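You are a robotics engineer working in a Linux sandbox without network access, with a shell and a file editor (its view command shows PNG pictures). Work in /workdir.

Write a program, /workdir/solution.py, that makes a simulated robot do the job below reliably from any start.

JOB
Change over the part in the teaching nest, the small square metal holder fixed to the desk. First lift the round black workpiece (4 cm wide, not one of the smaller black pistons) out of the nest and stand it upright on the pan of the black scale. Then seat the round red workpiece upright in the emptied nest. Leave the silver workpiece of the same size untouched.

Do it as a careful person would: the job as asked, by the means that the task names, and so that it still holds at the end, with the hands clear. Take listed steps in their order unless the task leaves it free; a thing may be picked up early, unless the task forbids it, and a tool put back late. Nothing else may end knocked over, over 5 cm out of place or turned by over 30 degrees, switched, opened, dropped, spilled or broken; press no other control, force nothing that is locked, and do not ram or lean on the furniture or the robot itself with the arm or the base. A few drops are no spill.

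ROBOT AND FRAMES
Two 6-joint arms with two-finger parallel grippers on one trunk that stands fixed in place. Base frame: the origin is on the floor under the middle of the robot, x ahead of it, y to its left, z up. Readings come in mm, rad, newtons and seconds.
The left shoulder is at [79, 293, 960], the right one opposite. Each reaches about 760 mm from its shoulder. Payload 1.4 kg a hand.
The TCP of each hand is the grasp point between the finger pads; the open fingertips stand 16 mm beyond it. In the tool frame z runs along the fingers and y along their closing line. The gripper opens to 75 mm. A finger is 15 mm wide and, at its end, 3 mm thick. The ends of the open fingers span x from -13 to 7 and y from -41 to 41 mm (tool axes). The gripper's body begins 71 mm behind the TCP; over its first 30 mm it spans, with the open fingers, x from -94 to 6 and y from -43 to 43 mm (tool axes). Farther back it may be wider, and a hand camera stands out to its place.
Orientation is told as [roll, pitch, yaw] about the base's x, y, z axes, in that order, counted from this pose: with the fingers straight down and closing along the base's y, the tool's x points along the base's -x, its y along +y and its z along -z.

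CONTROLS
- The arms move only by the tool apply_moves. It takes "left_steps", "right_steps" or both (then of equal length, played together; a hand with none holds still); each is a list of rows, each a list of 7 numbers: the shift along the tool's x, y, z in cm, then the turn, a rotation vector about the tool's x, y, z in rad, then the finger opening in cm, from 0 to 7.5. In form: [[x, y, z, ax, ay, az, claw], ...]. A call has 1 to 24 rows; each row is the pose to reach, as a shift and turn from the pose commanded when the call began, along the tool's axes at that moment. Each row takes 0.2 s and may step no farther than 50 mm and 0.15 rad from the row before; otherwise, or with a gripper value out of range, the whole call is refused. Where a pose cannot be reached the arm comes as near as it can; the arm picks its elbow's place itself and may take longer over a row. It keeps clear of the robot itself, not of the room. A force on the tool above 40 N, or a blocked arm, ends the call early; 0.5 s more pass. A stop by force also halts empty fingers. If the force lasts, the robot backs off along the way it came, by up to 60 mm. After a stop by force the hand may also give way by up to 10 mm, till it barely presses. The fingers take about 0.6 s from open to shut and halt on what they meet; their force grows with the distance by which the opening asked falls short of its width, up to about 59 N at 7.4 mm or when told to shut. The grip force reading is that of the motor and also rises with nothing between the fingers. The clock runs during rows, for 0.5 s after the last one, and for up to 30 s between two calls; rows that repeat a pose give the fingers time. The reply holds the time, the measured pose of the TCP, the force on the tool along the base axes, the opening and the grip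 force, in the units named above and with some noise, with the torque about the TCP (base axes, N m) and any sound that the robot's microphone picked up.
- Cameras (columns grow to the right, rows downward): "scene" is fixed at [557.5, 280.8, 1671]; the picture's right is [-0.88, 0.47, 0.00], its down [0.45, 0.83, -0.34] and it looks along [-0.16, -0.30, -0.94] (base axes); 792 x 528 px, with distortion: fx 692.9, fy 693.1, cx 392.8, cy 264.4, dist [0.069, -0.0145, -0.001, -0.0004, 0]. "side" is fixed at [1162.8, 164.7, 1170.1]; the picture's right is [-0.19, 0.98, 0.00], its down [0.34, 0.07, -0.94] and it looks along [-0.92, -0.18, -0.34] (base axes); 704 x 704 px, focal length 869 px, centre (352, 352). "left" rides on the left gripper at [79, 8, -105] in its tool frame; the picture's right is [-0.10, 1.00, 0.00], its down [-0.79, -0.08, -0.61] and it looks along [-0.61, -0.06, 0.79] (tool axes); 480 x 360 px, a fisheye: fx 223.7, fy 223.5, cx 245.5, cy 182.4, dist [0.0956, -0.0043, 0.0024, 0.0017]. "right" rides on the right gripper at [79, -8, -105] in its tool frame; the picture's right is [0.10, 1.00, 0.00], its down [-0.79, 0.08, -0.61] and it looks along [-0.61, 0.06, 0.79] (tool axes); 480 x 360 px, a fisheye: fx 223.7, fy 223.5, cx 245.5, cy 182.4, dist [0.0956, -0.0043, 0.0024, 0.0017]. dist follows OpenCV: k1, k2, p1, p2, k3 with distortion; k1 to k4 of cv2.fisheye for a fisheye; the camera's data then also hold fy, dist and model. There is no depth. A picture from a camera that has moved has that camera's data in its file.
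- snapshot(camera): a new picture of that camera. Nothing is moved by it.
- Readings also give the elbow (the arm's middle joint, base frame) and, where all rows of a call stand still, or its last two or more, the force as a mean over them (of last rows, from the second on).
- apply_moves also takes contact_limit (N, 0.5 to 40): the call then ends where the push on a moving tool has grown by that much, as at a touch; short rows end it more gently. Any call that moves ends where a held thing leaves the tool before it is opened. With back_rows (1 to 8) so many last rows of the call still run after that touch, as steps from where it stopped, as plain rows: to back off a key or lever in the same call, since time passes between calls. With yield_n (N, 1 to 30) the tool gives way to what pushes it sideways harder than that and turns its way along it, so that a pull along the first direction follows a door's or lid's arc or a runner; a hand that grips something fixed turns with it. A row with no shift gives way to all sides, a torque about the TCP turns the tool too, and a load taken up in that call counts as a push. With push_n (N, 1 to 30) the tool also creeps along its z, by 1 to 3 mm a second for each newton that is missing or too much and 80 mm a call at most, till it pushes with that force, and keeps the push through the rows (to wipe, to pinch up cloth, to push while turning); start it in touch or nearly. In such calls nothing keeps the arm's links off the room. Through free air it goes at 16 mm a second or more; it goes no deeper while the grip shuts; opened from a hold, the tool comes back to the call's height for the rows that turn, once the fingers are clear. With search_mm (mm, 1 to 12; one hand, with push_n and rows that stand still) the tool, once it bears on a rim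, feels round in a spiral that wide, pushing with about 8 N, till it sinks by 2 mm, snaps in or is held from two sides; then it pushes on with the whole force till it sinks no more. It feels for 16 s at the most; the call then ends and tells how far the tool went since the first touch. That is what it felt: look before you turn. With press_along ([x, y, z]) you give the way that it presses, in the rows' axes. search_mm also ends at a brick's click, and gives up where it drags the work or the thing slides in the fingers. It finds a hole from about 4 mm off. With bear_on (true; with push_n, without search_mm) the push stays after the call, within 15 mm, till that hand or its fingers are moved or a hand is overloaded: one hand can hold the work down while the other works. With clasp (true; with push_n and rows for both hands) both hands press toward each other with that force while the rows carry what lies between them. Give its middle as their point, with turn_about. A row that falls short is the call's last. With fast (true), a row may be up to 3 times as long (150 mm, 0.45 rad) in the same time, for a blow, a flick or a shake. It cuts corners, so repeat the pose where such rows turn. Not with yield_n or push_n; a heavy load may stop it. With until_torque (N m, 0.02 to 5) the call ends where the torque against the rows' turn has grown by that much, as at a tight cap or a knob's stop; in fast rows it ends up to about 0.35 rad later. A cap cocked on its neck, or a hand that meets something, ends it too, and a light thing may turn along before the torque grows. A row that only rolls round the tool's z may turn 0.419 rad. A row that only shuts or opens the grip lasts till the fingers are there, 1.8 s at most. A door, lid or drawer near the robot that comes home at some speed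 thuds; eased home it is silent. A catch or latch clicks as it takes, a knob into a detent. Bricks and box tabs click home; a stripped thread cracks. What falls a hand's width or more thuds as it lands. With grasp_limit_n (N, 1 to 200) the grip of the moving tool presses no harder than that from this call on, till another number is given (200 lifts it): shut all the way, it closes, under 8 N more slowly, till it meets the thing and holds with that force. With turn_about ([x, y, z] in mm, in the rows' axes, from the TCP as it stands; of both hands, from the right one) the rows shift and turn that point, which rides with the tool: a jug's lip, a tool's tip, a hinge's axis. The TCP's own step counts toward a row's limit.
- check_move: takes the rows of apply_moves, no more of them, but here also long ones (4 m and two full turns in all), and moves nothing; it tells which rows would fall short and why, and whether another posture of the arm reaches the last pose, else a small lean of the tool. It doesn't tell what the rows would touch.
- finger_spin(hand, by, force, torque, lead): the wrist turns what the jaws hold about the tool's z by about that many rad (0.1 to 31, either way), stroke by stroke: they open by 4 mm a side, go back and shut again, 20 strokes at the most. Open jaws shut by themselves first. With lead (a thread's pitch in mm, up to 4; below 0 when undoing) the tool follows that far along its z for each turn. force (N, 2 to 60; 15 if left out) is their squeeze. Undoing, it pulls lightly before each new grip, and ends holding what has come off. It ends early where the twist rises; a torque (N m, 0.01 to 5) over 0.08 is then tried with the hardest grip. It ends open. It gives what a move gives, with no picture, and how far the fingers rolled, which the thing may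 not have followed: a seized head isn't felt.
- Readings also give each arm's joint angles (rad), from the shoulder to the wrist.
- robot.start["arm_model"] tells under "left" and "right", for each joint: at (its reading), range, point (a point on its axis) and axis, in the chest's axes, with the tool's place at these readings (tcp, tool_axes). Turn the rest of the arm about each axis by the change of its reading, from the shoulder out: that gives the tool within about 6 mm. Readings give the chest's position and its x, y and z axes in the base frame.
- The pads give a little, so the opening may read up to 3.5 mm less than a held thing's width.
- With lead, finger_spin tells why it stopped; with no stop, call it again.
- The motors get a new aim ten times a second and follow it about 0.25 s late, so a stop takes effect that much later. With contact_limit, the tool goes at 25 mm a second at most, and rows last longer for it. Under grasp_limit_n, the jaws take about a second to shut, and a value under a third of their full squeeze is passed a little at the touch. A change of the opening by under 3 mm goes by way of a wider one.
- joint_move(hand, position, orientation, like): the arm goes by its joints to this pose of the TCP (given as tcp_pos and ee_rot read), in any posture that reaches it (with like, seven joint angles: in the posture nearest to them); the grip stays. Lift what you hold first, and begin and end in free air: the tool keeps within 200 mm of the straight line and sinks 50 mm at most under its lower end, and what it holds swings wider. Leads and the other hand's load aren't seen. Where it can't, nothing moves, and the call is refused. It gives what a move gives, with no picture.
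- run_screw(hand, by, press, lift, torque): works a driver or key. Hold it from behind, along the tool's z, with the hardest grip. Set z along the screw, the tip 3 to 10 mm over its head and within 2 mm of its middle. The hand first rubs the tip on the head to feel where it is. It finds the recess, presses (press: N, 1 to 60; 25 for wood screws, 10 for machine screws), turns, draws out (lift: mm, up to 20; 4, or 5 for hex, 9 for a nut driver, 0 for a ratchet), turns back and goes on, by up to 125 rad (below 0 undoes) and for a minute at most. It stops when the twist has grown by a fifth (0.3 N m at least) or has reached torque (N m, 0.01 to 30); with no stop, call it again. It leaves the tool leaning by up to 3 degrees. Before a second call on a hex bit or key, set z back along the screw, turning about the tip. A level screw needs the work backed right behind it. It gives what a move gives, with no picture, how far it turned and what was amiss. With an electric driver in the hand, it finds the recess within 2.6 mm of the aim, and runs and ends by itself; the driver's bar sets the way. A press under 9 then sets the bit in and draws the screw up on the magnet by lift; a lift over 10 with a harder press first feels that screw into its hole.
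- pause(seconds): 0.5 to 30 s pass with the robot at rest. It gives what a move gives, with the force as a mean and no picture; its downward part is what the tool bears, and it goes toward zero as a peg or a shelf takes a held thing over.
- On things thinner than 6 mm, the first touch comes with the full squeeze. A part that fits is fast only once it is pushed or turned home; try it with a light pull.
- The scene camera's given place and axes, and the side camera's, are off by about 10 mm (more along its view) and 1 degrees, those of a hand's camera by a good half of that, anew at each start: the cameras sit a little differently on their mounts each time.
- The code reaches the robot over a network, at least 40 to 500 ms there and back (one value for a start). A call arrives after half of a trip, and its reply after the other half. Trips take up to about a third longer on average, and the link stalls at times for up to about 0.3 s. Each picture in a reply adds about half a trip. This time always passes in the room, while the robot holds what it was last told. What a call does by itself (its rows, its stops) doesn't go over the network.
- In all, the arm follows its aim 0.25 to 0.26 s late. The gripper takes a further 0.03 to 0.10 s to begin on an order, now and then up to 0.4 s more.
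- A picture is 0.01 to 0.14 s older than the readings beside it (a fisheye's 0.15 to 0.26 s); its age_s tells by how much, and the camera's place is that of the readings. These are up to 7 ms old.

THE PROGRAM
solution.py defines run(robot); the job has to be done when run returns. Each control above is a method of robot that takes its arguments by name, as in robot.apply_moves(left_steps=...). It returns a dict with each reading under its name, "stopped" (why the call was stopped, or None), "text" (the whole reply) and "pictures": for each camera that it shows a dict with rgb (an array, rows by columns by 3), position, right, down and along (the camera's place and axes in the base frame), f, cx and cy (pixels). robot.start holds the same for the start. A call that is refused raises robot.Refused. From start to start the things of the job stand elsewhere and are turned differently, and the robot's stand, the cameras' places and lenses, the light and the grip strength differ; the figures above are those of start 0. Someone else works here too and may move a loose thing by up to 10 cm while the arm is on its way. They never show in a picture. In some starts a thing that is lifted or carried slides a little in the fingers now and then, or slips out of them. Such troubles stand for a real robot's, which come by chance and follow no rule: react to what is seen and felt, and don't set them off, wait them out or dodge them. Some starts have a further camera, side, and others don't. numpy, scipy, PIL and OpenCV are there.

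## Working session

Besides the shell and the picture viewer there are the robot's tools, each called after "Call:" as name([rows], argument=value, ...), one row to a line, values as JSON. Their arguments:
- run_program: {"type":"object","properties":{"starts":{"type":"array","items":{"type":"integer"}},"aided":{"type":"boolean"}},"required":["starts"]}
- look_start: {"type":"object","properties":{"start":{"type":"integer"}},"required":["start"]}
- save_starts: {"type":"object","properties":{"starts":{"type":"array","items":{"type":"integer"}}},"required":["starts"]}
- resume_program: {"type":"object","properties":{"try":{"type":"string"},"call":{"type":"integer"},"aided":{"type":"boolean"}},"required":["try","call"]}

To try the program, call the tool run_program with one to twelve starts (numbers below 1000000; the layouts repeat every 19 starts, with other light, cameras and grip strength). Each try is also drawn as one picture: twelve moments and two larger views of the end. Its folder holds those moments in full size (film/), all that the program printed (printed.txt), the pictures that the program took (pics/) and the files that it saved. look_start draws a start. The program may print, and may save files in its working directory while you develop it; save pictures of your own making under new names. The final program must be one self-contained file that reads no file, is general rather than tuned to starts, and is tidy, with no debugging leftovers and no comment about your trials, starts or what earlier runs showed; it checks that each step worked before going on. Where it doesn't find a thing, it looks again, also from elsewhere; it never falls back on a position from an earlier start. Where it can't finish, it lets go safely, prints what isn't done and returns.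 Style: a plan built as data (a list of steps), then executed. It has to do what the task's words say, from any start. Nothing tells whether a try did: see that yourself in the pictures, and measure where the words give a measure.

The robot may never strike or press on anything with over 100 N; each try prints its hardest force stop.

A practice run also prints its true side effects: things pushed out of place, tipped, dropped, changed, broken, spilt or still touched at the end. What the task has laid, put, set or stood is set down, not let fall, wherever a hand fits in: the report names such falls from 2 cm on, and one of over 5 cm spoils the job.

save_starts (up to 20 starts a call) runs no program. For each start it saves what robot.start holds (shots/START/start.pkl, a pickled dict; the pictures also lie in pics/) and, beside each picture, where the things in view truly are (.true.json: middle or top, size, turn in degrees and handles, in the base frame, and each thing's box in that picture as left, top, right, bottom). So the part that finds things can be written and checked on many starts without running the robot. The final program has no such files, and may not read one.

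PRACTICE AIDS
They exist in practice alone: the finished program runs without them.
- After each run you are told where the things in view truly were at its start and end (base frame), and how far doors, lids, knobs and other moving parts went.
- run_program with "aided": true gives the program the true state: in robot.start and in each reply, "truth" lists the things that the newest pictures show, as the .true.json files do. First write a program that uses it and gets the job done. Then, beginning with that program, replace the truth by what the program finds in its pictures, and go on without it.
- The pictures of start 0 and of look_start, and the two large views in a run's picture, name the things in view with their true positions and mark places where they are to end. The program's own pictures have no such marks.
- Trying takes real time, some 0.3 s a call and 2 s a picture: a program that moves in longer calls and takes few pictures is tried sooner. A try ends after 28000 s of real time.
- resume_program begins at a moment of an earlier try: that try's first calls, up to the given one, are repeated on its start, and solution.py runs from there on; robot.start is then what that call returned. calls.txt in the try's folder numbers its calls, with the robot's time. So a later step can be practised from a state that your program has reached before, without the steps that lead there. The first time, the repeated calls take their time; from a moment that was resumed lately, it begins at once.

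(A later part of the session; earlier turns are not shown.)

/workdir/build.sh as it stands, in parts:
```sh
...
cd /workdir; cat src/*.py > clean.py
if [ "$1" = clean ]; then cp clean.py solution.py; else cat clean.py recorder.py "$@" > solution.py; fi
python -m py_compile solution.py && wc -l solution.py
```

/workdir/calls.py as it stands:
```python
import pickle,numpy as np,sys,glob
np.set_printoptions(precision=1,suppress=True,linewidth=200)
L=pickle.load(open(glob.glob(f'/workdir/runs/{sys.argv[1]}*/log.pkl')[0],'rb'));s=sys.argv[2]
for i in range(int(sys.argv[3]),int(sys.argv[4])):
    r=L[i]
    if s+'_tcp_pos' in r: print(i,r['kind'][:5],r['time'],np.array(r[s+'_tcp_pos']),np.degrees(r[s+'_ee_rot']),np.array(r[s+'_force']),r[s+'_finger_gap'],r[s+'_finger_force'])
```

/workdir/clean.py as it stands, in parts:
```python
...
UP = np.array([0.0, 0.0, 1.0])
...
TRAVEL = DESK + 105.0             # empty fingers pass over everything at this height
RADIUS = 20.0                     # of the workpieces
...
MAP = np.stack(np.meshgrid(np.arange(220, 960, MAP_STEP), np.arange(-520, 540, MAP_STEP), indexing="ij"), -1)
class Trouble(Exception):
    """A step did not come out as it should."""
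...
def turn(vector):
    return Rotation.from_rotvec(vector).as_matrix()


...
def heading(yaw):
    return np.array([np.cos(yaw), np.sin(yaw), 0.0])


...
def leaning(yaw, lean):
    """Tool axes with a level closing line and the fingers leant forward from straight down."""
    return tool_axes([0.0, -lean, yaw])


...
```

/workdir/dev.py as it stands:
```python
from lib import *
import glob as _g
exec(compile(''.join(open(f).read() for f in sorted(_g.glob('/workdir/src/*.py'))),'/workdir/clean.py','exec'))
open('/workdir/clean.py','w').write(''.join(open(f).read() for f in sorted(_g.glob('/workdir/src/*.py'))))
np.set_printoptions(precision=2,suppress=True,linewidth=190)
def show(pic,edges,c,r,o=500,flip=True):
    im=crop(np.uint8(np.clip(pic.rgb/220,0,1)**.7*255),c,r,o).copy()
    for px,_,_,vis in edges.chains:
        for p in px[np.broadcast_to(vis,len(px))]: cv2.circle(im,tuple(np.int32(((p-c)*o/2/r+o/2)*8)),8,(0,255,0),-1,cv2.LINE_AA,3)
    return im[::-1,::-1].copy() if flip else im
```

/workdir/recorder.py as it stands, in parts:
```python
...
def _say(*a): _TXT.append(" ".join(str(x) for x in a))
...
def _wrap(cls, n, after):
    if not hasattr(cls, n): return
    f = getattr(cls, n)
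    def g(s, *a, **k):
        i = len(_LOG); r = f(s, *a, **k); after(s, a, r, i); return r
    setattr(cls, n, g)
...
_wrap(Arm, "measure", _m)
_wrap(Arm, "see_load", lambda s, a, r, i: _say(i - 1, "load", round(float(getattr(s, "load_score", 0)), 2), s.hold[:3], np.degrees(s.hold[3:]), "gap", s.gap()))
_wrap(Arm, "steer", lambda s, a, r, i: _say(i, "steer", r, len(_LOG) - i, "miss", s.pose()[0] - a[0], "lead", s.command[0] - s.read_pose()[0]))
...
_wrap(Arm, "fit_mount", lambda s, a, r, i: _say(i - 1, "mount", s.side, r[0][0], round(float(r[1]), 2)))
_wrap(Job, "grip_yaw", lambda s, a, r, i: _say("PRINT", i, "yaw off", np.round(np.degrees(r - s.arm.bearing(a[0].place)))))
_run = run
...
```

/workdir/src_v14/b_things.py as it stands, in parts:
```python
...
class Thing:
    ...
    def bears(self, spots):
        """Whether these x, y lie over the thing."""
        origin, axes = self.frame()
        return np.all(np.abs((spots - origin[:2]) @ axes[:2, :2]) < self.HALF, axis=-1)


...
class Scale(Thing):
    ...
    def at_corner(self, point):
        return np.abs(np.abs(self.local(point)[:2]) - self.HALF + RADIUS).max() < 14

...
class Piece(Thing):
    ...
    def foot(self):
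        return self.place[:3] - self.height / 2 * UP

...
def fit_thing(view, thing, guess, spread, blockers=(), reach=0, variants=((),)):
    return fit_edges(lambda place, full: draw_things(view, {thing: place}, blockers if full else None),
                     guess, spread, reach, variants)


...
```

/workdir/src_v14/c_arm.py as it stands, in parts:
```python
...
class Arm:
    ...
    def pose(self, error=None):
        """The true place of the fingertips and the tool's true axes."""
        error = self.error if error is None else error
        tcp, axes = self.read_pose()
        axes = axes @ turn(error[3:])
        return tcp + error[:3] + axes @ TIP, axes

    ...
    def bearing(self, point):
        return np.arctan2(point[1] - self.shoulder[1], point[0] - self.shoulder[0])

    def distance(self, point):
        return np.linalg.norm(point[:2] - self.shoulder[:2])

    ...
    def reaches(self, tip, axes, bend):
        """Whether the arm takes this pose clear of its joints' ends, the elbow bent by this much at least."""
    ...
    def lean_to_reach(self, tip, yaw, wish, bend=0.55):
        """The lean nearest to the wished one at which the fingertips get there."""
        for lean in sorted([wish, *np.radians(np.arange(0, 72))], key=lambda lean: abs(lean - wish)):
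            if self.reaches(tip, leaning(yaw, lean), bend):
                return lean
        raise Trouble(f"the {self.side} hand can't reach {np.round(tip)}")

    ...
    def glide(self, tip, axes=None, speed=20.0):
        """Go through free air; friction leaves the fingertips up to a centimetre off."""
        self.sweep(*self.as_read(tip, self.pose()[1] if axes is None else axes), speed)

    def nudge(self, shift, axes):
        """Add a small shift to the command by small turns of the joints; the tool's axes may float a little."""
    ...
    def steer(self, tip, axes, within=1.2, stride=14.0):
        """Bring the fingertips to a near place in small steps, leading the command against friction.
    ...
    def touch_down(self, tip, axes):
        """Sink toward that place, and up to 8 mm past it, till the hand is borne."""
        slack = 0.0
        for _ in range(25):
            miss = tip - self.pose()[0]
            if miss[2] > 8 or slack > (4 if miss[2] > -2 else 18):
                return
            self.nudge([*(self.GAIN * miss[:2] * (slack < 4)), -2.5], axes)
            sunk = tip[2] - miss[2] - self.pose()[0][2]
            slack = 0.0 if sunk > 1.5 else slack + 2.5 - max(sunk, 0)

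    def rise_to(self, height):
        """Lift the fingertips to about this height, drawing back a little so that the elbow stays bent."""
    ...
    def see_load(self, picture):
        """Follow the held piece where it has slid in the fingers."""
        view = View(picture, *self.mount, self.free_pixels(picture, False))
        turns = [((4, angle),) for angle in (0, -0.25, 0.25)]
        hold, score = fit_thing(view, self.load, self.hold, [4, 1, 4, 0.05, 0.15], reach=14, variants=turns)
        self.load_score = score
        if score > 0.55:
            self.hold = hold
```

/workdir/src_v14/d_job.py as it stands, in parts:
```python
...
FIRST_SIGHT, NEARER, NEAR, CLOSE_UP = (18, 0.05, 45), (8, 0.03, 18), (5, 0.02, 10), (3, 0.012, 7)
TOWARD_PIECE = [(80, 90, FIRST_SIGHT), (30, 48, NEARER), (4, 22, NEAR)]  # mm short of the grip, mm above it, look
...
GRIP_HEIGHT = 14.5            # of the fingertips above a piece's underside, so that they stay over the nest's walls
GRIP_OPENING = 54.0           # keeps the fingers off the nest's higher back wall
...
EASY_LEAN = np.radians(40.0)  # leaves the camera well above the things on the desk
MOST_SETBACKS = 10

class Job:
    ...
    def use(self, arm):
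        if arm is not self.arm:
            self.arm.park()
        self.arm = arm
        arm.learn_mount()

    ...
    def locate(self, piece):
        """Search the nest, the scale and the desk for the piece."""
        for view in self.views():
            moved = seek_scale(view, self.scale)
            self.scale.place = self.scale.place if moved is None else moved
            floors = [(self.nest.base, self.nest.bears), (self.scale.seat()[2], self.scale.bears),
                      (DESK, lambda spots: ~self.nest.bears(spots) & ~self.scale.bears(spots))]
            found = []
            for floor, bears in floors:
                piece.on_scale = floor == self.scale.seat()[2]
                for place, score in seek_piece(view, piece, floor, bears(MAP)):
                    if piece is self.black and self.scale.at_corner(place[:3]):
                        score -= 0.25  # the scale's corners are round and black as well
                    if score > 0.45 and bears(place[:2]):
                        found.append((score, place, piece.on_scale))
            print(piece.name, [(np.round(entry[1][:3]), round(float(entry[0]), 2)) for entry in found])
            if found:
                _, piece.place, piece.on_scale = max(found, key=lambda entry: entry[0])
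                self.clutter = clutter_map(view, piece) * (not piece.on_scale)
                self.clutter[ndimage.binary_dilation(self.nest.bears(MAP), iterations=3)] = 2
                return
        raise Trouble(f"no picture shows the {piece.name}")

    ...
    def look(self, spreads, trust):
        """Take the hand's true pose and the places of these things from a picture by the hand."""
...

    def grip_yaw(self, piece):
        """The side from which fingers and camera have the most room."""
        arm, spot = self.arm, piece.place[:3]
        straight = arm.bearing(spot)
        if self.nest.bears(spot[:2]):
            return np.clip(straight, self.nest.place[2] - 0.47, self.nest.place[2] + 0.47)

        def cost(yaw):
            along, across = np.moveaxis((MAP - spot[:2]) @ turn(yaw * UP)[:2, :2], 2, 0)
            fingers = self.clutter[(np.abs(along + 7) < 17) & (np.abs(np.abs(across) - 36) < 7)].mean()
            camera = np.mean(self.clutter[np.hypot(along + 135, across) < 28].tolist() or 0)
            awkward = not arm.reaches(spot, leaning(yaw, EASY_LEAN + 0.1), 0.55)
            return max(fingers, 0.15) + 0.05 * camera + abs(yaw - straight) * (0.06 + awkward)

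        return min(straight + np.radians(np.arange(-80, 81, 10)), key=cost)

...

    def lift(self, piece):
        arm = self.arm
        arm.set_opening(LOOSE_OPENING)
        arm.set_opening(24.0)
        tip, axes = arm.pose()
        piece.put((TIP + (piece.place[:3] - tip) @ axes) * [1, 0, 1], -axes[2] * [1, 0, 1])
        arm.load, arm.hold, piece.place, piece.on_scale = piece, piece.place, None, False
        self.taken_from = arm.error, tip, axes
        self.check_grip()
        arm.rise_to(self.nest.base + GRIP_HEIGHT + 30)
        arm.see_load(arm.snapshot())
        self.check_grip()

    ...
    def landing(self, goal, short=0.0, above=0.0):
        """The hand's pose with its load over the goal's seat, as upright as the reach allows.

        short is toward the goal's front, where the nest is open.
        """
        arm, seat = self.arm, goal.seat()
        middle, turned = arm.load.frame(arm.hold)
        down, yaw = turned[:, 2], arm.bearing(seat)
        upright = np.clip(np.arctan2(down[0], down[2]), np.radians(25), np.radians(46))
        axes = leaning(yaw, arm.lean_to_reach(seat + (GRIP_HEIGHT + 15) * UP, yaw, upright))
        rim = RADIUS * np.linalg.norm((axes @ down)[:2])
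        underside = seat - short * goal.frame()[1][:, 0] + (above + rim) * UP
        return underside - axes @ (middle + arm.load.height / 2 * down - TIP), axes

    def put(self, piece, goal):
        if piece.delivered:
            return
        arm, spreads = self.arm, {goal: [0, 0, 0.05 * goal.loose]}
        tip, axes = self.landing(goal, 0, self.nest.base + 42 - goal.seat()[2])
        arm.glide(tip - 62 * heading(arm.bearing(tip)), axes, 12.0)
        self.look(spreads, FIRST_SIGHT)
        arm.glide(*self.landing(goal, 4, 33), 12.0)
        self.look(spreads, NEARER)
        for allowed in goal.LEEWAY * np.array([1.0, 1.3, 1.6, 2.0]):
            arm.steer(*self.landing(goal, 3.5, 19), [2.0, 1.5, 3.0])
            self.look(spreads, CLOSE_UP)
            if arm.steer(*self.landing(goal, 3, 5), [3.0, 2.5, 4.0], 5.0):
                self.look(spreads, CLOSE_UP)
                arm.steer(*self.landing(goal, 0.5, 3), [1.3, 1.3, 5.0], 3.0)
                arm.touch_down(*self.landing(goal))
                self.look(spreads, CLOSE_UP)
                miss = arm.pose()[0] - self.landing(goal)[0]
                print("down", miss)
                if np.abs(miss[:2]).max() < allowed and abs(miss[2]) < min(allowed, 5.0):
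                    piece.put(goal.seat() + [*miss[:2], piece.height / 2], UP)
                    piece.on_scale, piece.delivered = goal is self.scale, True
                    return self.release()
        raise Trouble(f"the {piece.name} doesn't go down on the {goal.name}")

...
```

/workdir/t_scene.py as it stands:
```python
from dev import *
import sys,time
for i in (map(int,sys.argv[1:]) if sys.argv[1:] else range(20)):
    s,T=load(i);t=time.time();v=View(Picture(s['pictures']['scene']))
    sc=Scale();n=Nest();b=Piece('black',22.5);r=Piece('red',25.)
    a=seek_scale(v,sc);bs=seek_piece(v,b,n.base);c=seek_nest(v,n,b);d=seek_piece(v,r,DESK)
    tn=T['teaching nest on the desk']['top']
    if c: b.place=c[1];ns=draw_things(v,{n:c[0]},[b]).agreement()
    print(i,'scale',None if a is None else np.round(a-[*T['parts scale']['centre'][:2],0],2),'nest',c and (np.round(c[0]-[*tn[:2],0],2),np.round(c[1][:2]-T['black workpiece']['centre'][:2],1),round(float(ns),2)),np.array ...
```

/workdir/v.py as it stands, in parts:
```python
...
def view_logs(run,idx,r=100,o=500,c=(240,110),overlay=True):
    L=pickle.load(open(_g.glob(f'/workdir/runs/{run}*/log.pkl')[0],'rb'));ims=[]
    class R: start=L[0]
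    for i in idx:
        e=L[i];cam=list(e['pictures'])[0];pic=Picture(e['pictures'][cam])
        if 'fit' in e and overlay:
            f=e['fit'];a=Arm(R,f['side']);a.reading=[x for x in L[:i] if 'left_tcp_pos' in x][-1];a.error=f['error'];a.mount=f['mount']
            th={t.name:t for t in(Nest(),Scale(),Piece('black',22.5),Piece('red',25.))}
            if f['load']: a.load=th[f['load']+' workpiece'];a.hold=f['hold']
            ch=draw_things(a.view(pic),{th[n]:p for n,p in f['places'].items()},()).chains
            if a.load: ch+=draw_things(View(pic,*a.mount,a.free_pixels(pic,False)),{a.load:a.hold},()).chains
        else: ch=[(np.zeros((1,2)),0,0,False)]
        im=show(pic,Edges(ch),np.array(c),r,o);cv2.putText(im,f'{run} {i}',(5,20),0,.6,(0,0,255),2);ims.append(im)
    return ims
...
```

View /workdir/pics/a.png

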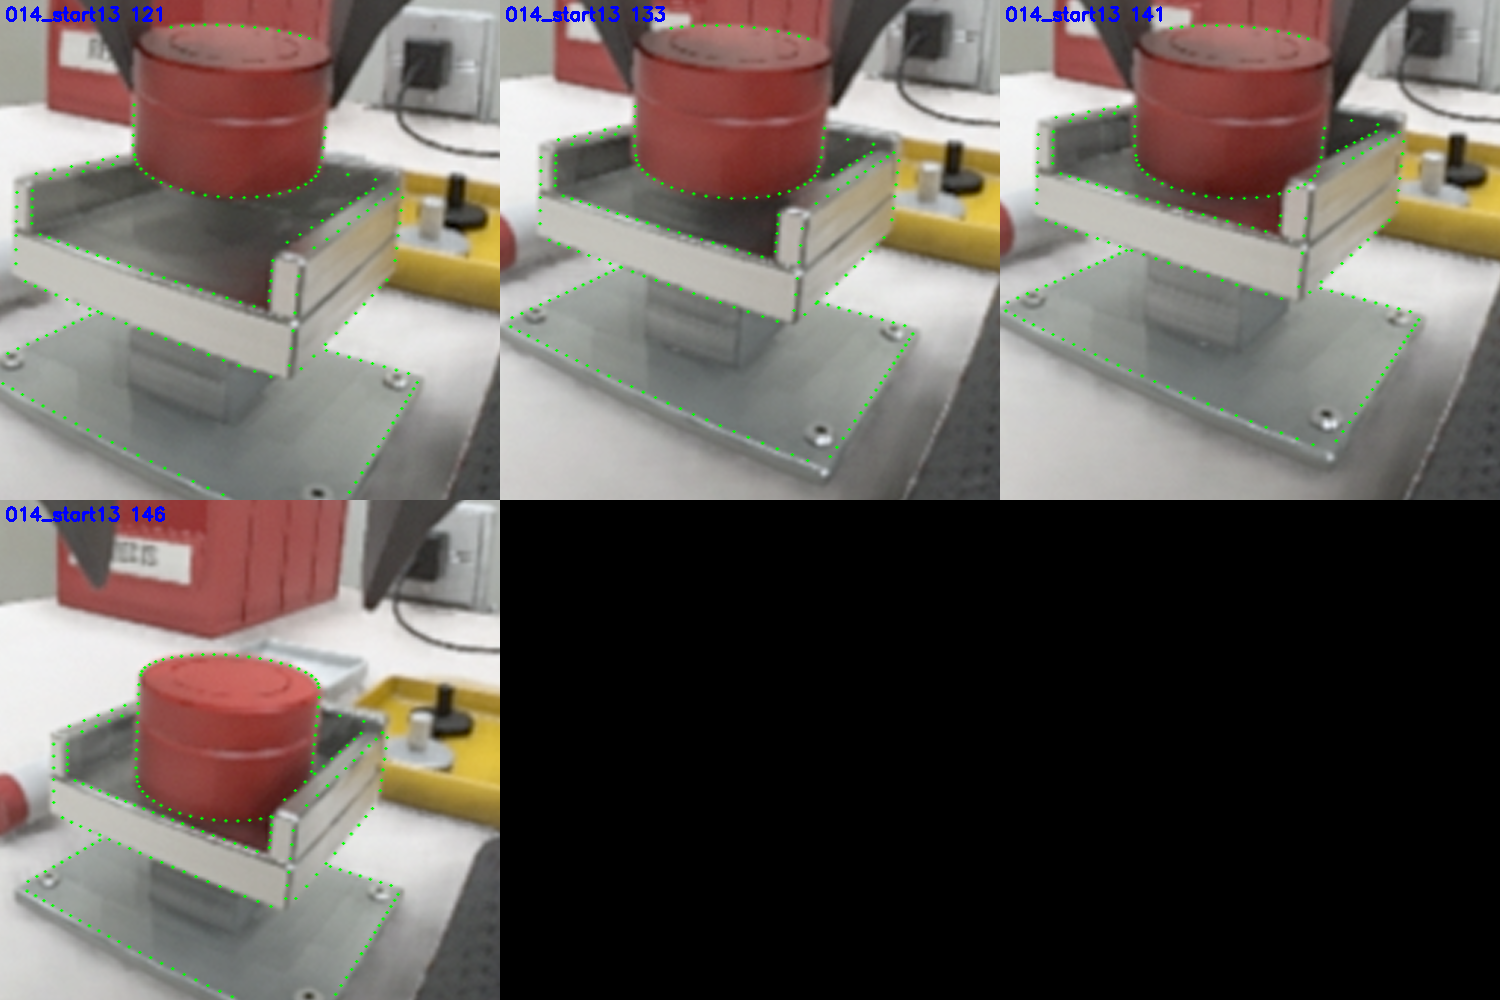

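```bash
cd /workdir; python - <<'E'
p='src/c_arm.py'; s=open(p).read()
s=s.replace("self.nudge([*(self.GAIN * miss[:2] * (slack < 4)), -2.5], axes)","self.nudge([*np.clip(self.GAIN * miss[:2], -1.5, 1.5), -2.5], axes)")
i=s.index("        turns = [((4, angle),) for angle in (0, -0.25, 0.25)]")
s=s[:i]+'''        spread, turns = [4, 1, 4, 0.05, 0.15], [((4, angle),) for angle in (0, -0.25, 0.25)]
        kept, kept_score = fit_thing(view, self.load, self.hold, 0.5 * np.array(spread))
        slid, slid_score = fit_thing(view, self.load, self.hold, spread, reach=14, variants=turns)
        self.load_score = kept_score + slid_score * 1j
        if slid_score > max(kept_score + 0.15, 0.55):
            self.hold = slid
        elif kept_score > 0.55:
            self.hold = kept
'''
open(p,'w').write(s)
p='recorder.py'; s=open(p).read()
s=s.replace('round(float(getattr(s, "load_score", 0)), 2)','np.round(getattr(s, "load_score", 0), 2)')
s=s.replace('''_wrap(Job, "grip_yaw", lambda s, a, r, i: _say("PRINT", i, "yaw off", np.round(np.degrees(r - s.arm.bearing(a[0].place)))))''','''_wrap(Job, "approach", lambda s, a, r, i: _say("PRINT", i, "yaw off", np.round(np.degrees(r[0] - s.arm.bearing(a[0].place))), np.round(np.degrees(r[1]))))''')
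open(p,'w').write(s)
p='src/b_things.py'; s=open(p).read()
s=s.replace("- self.HALF + RADIUS).max() < 14","- self.HALF + RADIUS).max() < 24")
open(p,'w').write(s)
p='src/d_job.py'; s=open(p).read()
a=s.index("    def grip_yaw(self, piece):"); b=s.index("    def lift(self, piece):")
s=s[:a]+'''    def approach(self, piece, goal):
        """The yaw at which fingers and camera have the most room, and a lean that suits the goal too."""
        arm, spot, seat = self.arm, piece.place[:3], goal.seat() + (GRIP_HEIGHT + 15) * UP
        straight = arm.bearing(spot)
        if self.nest.bears(spot[:2]):
            return np.clip(straight, self.nest.place[2] - 0.47, self.nest.place[2] + 0.47), EASY_LEAN
        choices = []
        for yaw in straight + np.radians(np.arange(-80, 81, 10)):
            along, across = np.moveaxis((MAP - spot[:2]) @ turn(yaw * UP)[:2, :2], 2, 0)
            fingers = self.clutter[(np.abs(along + 7) < 17) & (np.abs(np.abs(across) - 36) < 7)].mean()
            camera = np.mean(self.clutter[np.hypot(along + 135, across) < 28].tolist() or 0)
            awkward = not arm.reaches(spot, leaning(yaw, MOST_LEAN), 0.55)
            choices.append((max(fingers, 0.15) + 0.05 * camera + abs(yaw - straight) * (0.06 + awkward), yaw, camera))
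        _, yaw, camera = min(choices)
        return yaw, EASY_LEAN if camera else min(arm.lean_to_reach(seat, arm.bearing(seat), EASY_LEAN), MOST_LEAN)

    def pick(self, piece, goal):
        if piece.delivered:
            return
        self.use(min(self.arms.values(), key=lambda arm: max(arm.distance(piece.place), arm.distance(goal.seat()))))
        arm, (yaw, lean) = self.arm, self.approach(piece, goal)
        grip, spreads = piece.foot() + GRIP_HEIGHT * UP, {piece: [0] * 5}
        if self.nest.bears(grip[:2]):
            grip[2] -= 2.0
            spreads[self.nest] = [4, 4, 0]
        arm.rise_to(TRAVEL)
        arm.opening = GRIP_OPENING
        for short, above, trust in TOWARD_PIECE:
            stop = grip - short * heading(yaw) + above * UP
            arm.glide(stop, leaning(yaw, arm.lean_to_reach(stop, yaw, arm.lean_to_reach(grip, yaw, lean))))
            self.look(spreads, trust)
            grip[:2] = piece.place[:2]
        axes = leaning(yaw, arm.lean_to_reach(grip + 15 * UP, yaw, lean))
        for allowed in (2.0, 3.0, 4.0):
            arm.steer(grip, axes, [1.3, 1.3, 1.5])
            self.look(spreads, CLOSE_UP)
            grip[:2] = piece.place[:2]
            if np.abs(arm.pose()[0] - grip).max() < allowed:
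                return self.lift(piece)
        raise Trouble(f"the fingers don't get down beside the {piece.name}")

'''+s[b:]
s=s.replace("MOST_SETBACKS = 10","MOST_LEAN = np.radians(46.0)  # leaves it above the surface that the piece stands on\nMOST_SETBACKS = 10")
s=s.replace("np.radians(25), np.radians(46))","np.radians(25), MOST_LEAN)")
s=s.replace("arm.steer(*self.landing(goal, 0.5, 3), [1.3, 1.3, 5.0], 3.0)\n                arm.touch_down(*self.landing(goal))","arm.steer(*self.landing(goal, 1.2, 3), [1.3, 1.3, 5.0], 3.0)\n                arm.touch_down(*self.landing(goal, 0.8))")
s=s.replace("# the scale's corners are round and black as well","# the scale's corners and its button are round and black as well")
open(p,'w').write(s)
E
./build.sh; grep -h "steer True 1[0-9]" -B1 -A2 runs/014_start1/log.txt | cut -c1-170; python calls.py 014_start1/ left 20 36 2>/dev/null || python calls.py "014_start1/../014_start1" left 20 36
```

```text
1149 solution.py
20 measure left ['black', 'nest'] True [63. 70.] err [-10.2   8.9   4.9] [ 1.7 -1.2  2.9] tip [626.7  90.4 828.8] [-20.5  40.7] [array([628.5,  89.9]), array([628.4,  90.
21 steer True 12 miss [ 1.2 -0.8  0.4] lead [-10.6   2.6 -11.5]
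34 measure left ['black', 'nest'] True [67. 66.] err [-9.7  8.9  4.2] [ 1.4 -1.1  3. ] tip [630.3  89.1 800.4] [-20.1  40.3] [array([628.5,  89.9]), array([627.9,  90.3])
37 glide [620.5  90.9 844.5] miss [ -5.    3.1 -16.3]
20 pause 34.9 [251.8 331.4 989.4] [0.2 0.2 0. ] [ 1.6 -0.4  0.2] 74.7 0.0
22 apply 37.4 [251.8 331.4 989.4] [0.2 0.2 0. ] [3.1 0.1 0.9] 74.7 0.1
23 pause 38.9 [251.8 331.4 989.4] [0.2 0.2 0. ] [ 1.  -0.5  0.1] 74.7 0.0
25 apply 44.9 [251.7 331.4 989.4] [0.2 0.2 0. ] [ 1.1 -0.3 -0.1] 74.7 0.0
26 pause 46.4 [251.7 331.4 989.4] [0.2 0.2 0. ] [ 0.6 -0.2 -0.3] 74.7 0.0
28 apply 50.1 [251.7 331.4 989.4] [0.2 0.2 0. ] [ 1.1 -0.6 -0.1] 74.7 0.1
29 pause 51.6 [251.7 331.4 989.4] [0.2 0.2 0. ] [ 1.  -0.5  0.6] 74.7 0.0
31 apply 54.5 [251.5 331.  989.3] [0.2 0.2 0. ] [ 1.5 -0.7 -0.9] 74.7 0.1
32 pause 56.0 [251.5 331.  989.3] [0.2 0.2 0. ] [ 1.4 -0.5  0.2] 74.7 0.0
34 apply 59.1 [251.5 331.  989.3] [0.2 0.2 0. ] [1.  0.  0.5] 74.7 0.0
35 apply 60.9 [251.5 331.  989.3] [0.2 0.2 0. ] [ 1.5  0.3 -0.3] 74.7 0.0
```

Call:
save_starts(starts=[100,101,102,103,104,105,106,107,108,109,110,111,112,113,114,115,116,117,118,119])

```text
shots/100: start.pkl, pics/000_scene.true.json, pics/000_right.true.json, pics/000_left.true.json, pics/000_side.true.json
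shots/101: start.pkl, pics/000_scene.true.json, pics/000_right.true.json, pics/000_left.true.json, pics/000_side.true.json
shots/102: start.pkl, pics/000_scene.true.json, pics/000_right.true.json, pics/000_left.true.json, pics/000_side.true.json
shots/103: start.pkl, pics/000_scene.true.json, pics/000_right.true.json, pics/000_left.true.json, pics/000_side.true.json
shots/104: start.pkl, pics/000_scene.true.json, pics/000_right.true.json, pics/000_left.true.json, pics/000_side.true.json
shots/105: start.pkl, pics/000_scene.true.json, pics/000_right.true.json, pics/000_left.true.json, pics/000_side.true.json
shots/106: start.pkl, pics/000_scene.true.json, pics/000_right.true.json, pics/000_left.true.json, pics/000_side.true.json
shots/107: start.pkl, pics/000_scene.true.json, pics/000_right.true.json, pics/000_left.true.json, pics/000_side.true.json
shots/108: start.pkl, pics/000_scene.true.json, pics/000_right.true.json, pics/000_left.true.json, pics/000_side.true.json
shots/109: start.pkl, pics/000_scene.true.json, pics/000_right.true.json, pics/000_left.true.json, pics/000_side.true.json
shots/110: start.pkl, pics/000_scene.true.json, pics/000_right.true.json, pics/000_left.true.json, pics/000_side.true.json
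shots/111: start.pkl, pics/000_scene.true.json, pics/000_right.true.json, pics/000_left.true.json, pics/000_side.true.json
shots/112: start.pkl, pics/000_scene.true.json, pics/000_right.true.json, pics/000_left.true.json, pics/000_side.true.json
shots/113: start.pkl, pics/000_scene.true.json, pics/000_right.true.json, pics/000_left.true.json, pics/000_side.true.json
shots/114: start.pkl, pics/000_scene.true.json, pics/000_right.true.json, pics/000_left.true.json, pics/000_side.true.json
shots/115: start.pkl, pics/000_scene.true.json, pics/000_right.true.json, pics/000_left.true.json, pics/000_side.true.json
shots/116: start.pkl, pics/000_scene.true.json, pics/000_right.true.json, pics/000_left.true.json, pics/000_side.true.json
shots/117: start.pkl, pics/000_scene.true.json, pics/000_right.true.json, pics/000_left.true.json, pics/000_side.true.json
shots/118: start.pkl, pics/000_scene.true.json, pics/000_right.true.json, pics/000_left.true.json, pics/000_side.true.json
shots/119: start.pkl, pics/000_scene.true.json, pics/000_right.true.json, pics/000_left.true.json, pics/000_side.true.json
```

```bash
cd /workdir; sed -i "s#{sys.argv\[1\]}\*/log.pkl#{sys.argv[1]}/log.pkl#" calls.py; sed -i "s#{run}\*/log.pkl#{run}/log.pkl#" v.py; python calls.py 014_start1 left 19 36; python t_scene.py $(seq 100 119) | sed 's/array//g; s/  */ /g'
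```

```text
19 pause 27.4 [632.1  83.3 840.6] [ -0.7 -39.5 -16.8] [-7.   3.2  1. ] 53.8 0.1
21 apply 29.4 [631.2  83.  825.8] [ -0.8 -38.3 -16.5] [-5.3  1.9  1.3] 53.8 0.1
22 apply 30.7 [631.9  83.4 813.4] [ -0.7 -37.8 -16.5] [-5.5  2.1  0.7] 53.8 0.1
23 apply 31.8 [632.   83.4 813.5] [ -0.7 -37.8 -16.5] [-6.3  2.8  0. ] 53.8 0.0
24 apply 32.8 [636.5  82.1 813.5] [ -0.9 -39.  -16.4] [-3.7  1.5  1.3] 53.8 0.1
25 apply 33.9 [636.9  81.9 813.3] [ -0.9 -39.2 -16.4] [ 1.  -0.7  0.9] 53.8 0.1
26 apply 35.0 [636.7  82.4 813.1] [ -0.8 -39.1 -16.4] [-5.   2.4  1.4] 53.8 0.0
27 apply 36.1 [636.5  81.8 813.3] [ -0.7 -39.2 -16.5] [ 5.4 -1.6  1.2] 53.8 0.0
28 apply 37.1 [636.4  82.  813.5] [ -0.7 -39.2 -16.5] [ 9.2 -2.7  1.2] 53.8 0.1
29 apply 38.2 [636.3  82.3 813. ] [ -0.7 -39.2 -16.5] [-1.2  0.6  0.9] 53.8 0.1
30 apply 39.3 [636.3  82.7 812.9] [ -0.8 -39.3 -16.4] [ 4.  -1.4  0.6] 53.8 0.1
31 apply 40.5 [635.5  82.1 813.3] [ -0.7 -39.2 -16.5] [10.  -2.9  0.9] 53.8 0.1
32 apply 41.6 [635.2  81.9 812.8] [ -0.6 -39.1 -16.5] [ 0.5 -0.2  0.9] 53.9 0.0
33 pause 42.7 [635.2  81.9 812.9] [ -0.6 -39.2 -16.5] [1.  0.6 0.5] 53.9 0.0
35 apply 44.5 [634.5  80.8 812.9] [ -1.  -39.  -16.4] [-1.4  0.7  1.3] 44.1 0.0
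100 scale [-24.09 14.43 -0. ] nest (([-21.59, 12.09, 0.01]), ([-22.2, 10.9]), 0.63) [0.76 0.4 ] red [-21. 10.] [0.9] 1.6
101 scale [5.63 0.08 0.01] nest (([3.47, 0.28, 0.01]), ([ 4., -0.]), 0.76) [0.81 0.38] red [ 3. -1.] [0.96] 1.5
102 scale [ 6.73 24.46 -0.01] nest (([ 7.55, 18.66, -0.01]), ([ 8. , 17.4]), 0.65) [0.88 0.43] red [13. 20.] [0.86] 1.5
103 scale [ 4.18 -3.04 0.02] nest (([ 1.41, -3.74, 0.03]), ([ 2.1, -4.2]), 0.72) [0.88 0.5 ] red [-0. -8.] [0.97] 1.5
104 scale [10.23 -6.03 -0.01] nest (([ 8.59, -3.53, 0. ]), ([ 8.5, -3.5]), 0.7) [0.85 0.41] red [ 7. -3.] [0.97] 1.5
105 scale [15.63 5.98 -0. ] nest (([15.51, 5.95, 0. ]), ([15.6, 5. ]), 0.76) [0.95 0.4 ] red [16. 5.] [0.91] 1.5
106 scale [13.36 -5.86 0.01] nest (([12.02, -4.1 , 0. ]), ([12.1, -4.9]), 0.84) [0.92 0.39] red [ 9. -5.] [0.95] 1.5
107 scale [-0.42 -2.53 -0.01] nest (([ 1.66, -0.63, -0.05]), ([ 2.1, -1. ]), 0.7) [0.97 0.42] red [1. 2.] [0.95] 1.5
108 scale None nest (([22.31, 0.68, -0. ]), ([22.8, 0.3]), 0.75) [0.9 0.42] red [22. -1.] [0.96] 1.5
109 scale [ -2.04 -18.44 0. ] nest (([ -2.3 , -19.52, 0.01]), ([ -3.1, -18.2]), 0.78) [0.98 0.42] red [ -3. -20.] [0.91] 1.6
110 scale [-10.81 17.43 -0.02] nest (([-8.5 , 15.69, -0. ]), ([-7.6, 15. ]), 0.74) [0.94 0.39] red [-6. 22.] [0.92] 1.6
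111 scale [-0.27 -3.94 0.01] nest (([-1.63, -6.6 , 0.02]), ([-0.2, -7.9]), 0.65) [0.87 0.46] red [ 0. -11.] [0.91] 1.7
112 scale [7.29 2.51 0.01] nest (([1.51, 2.08, 0.01]), ([2.4, 1.7]), 0.69) [0.85 0.39] red [ 3. -1.] [0.77] 1.6
113 scale [-10.41 11.83 0.01] nest (([-19.96, 8.86, 0.01]), ([-14.4, 7.6]), 0.61) [0.78 0.34] red [-15. 5.] [0.94 0.32] 1.6
114 scale [ 4.32 15.72 -0.02] nest (([ 4.09, 17.55, 0.02]), ([ 5. , 17.5]), 0.73) [0.69 0.3 ] red [ 4. 21.] [0.94] 1.6
115 scale [ 2.97 -15.86 -0.01] nest (([ 3.66, -13.43, -0.01]), ([ 4.3, -13. ]), 0.84) [0.86 0.48] red [ 4. -11.] [0.95] 1.5
116 scale [ 8.99 -10.69 0.01] nest (([ 7.93, -9.95, 0.01]), ([ 7.6, -8.8]), 0.74) [0.92 0.36] red [ 6. -11.] [0.89] 1.5
117 scale [18.98 2.82 -0.02] nest (([21.01, 1.72, 0. ]), ([21.4, 1.4]), 0.74) [0.82 0.66] red [25. 4.] [0.95 0.29] 1.5
118 scale [ 5.48 -8.96 0.01] nest (([ 6.4 , -6.75, 0.01]), ([ 6.6, -7.4]), 0.81) [0.88 0.38] red [ 3. -7.] [0.91] 1.5
119 scale [-9.98 -9.15 0.01] nest (([-11.43, -9.16, -0. ]), ([-10.2, -9.5]), 0.66) [0.72 0.3 ] red [-11. -11.] [0.94] 1.5
```

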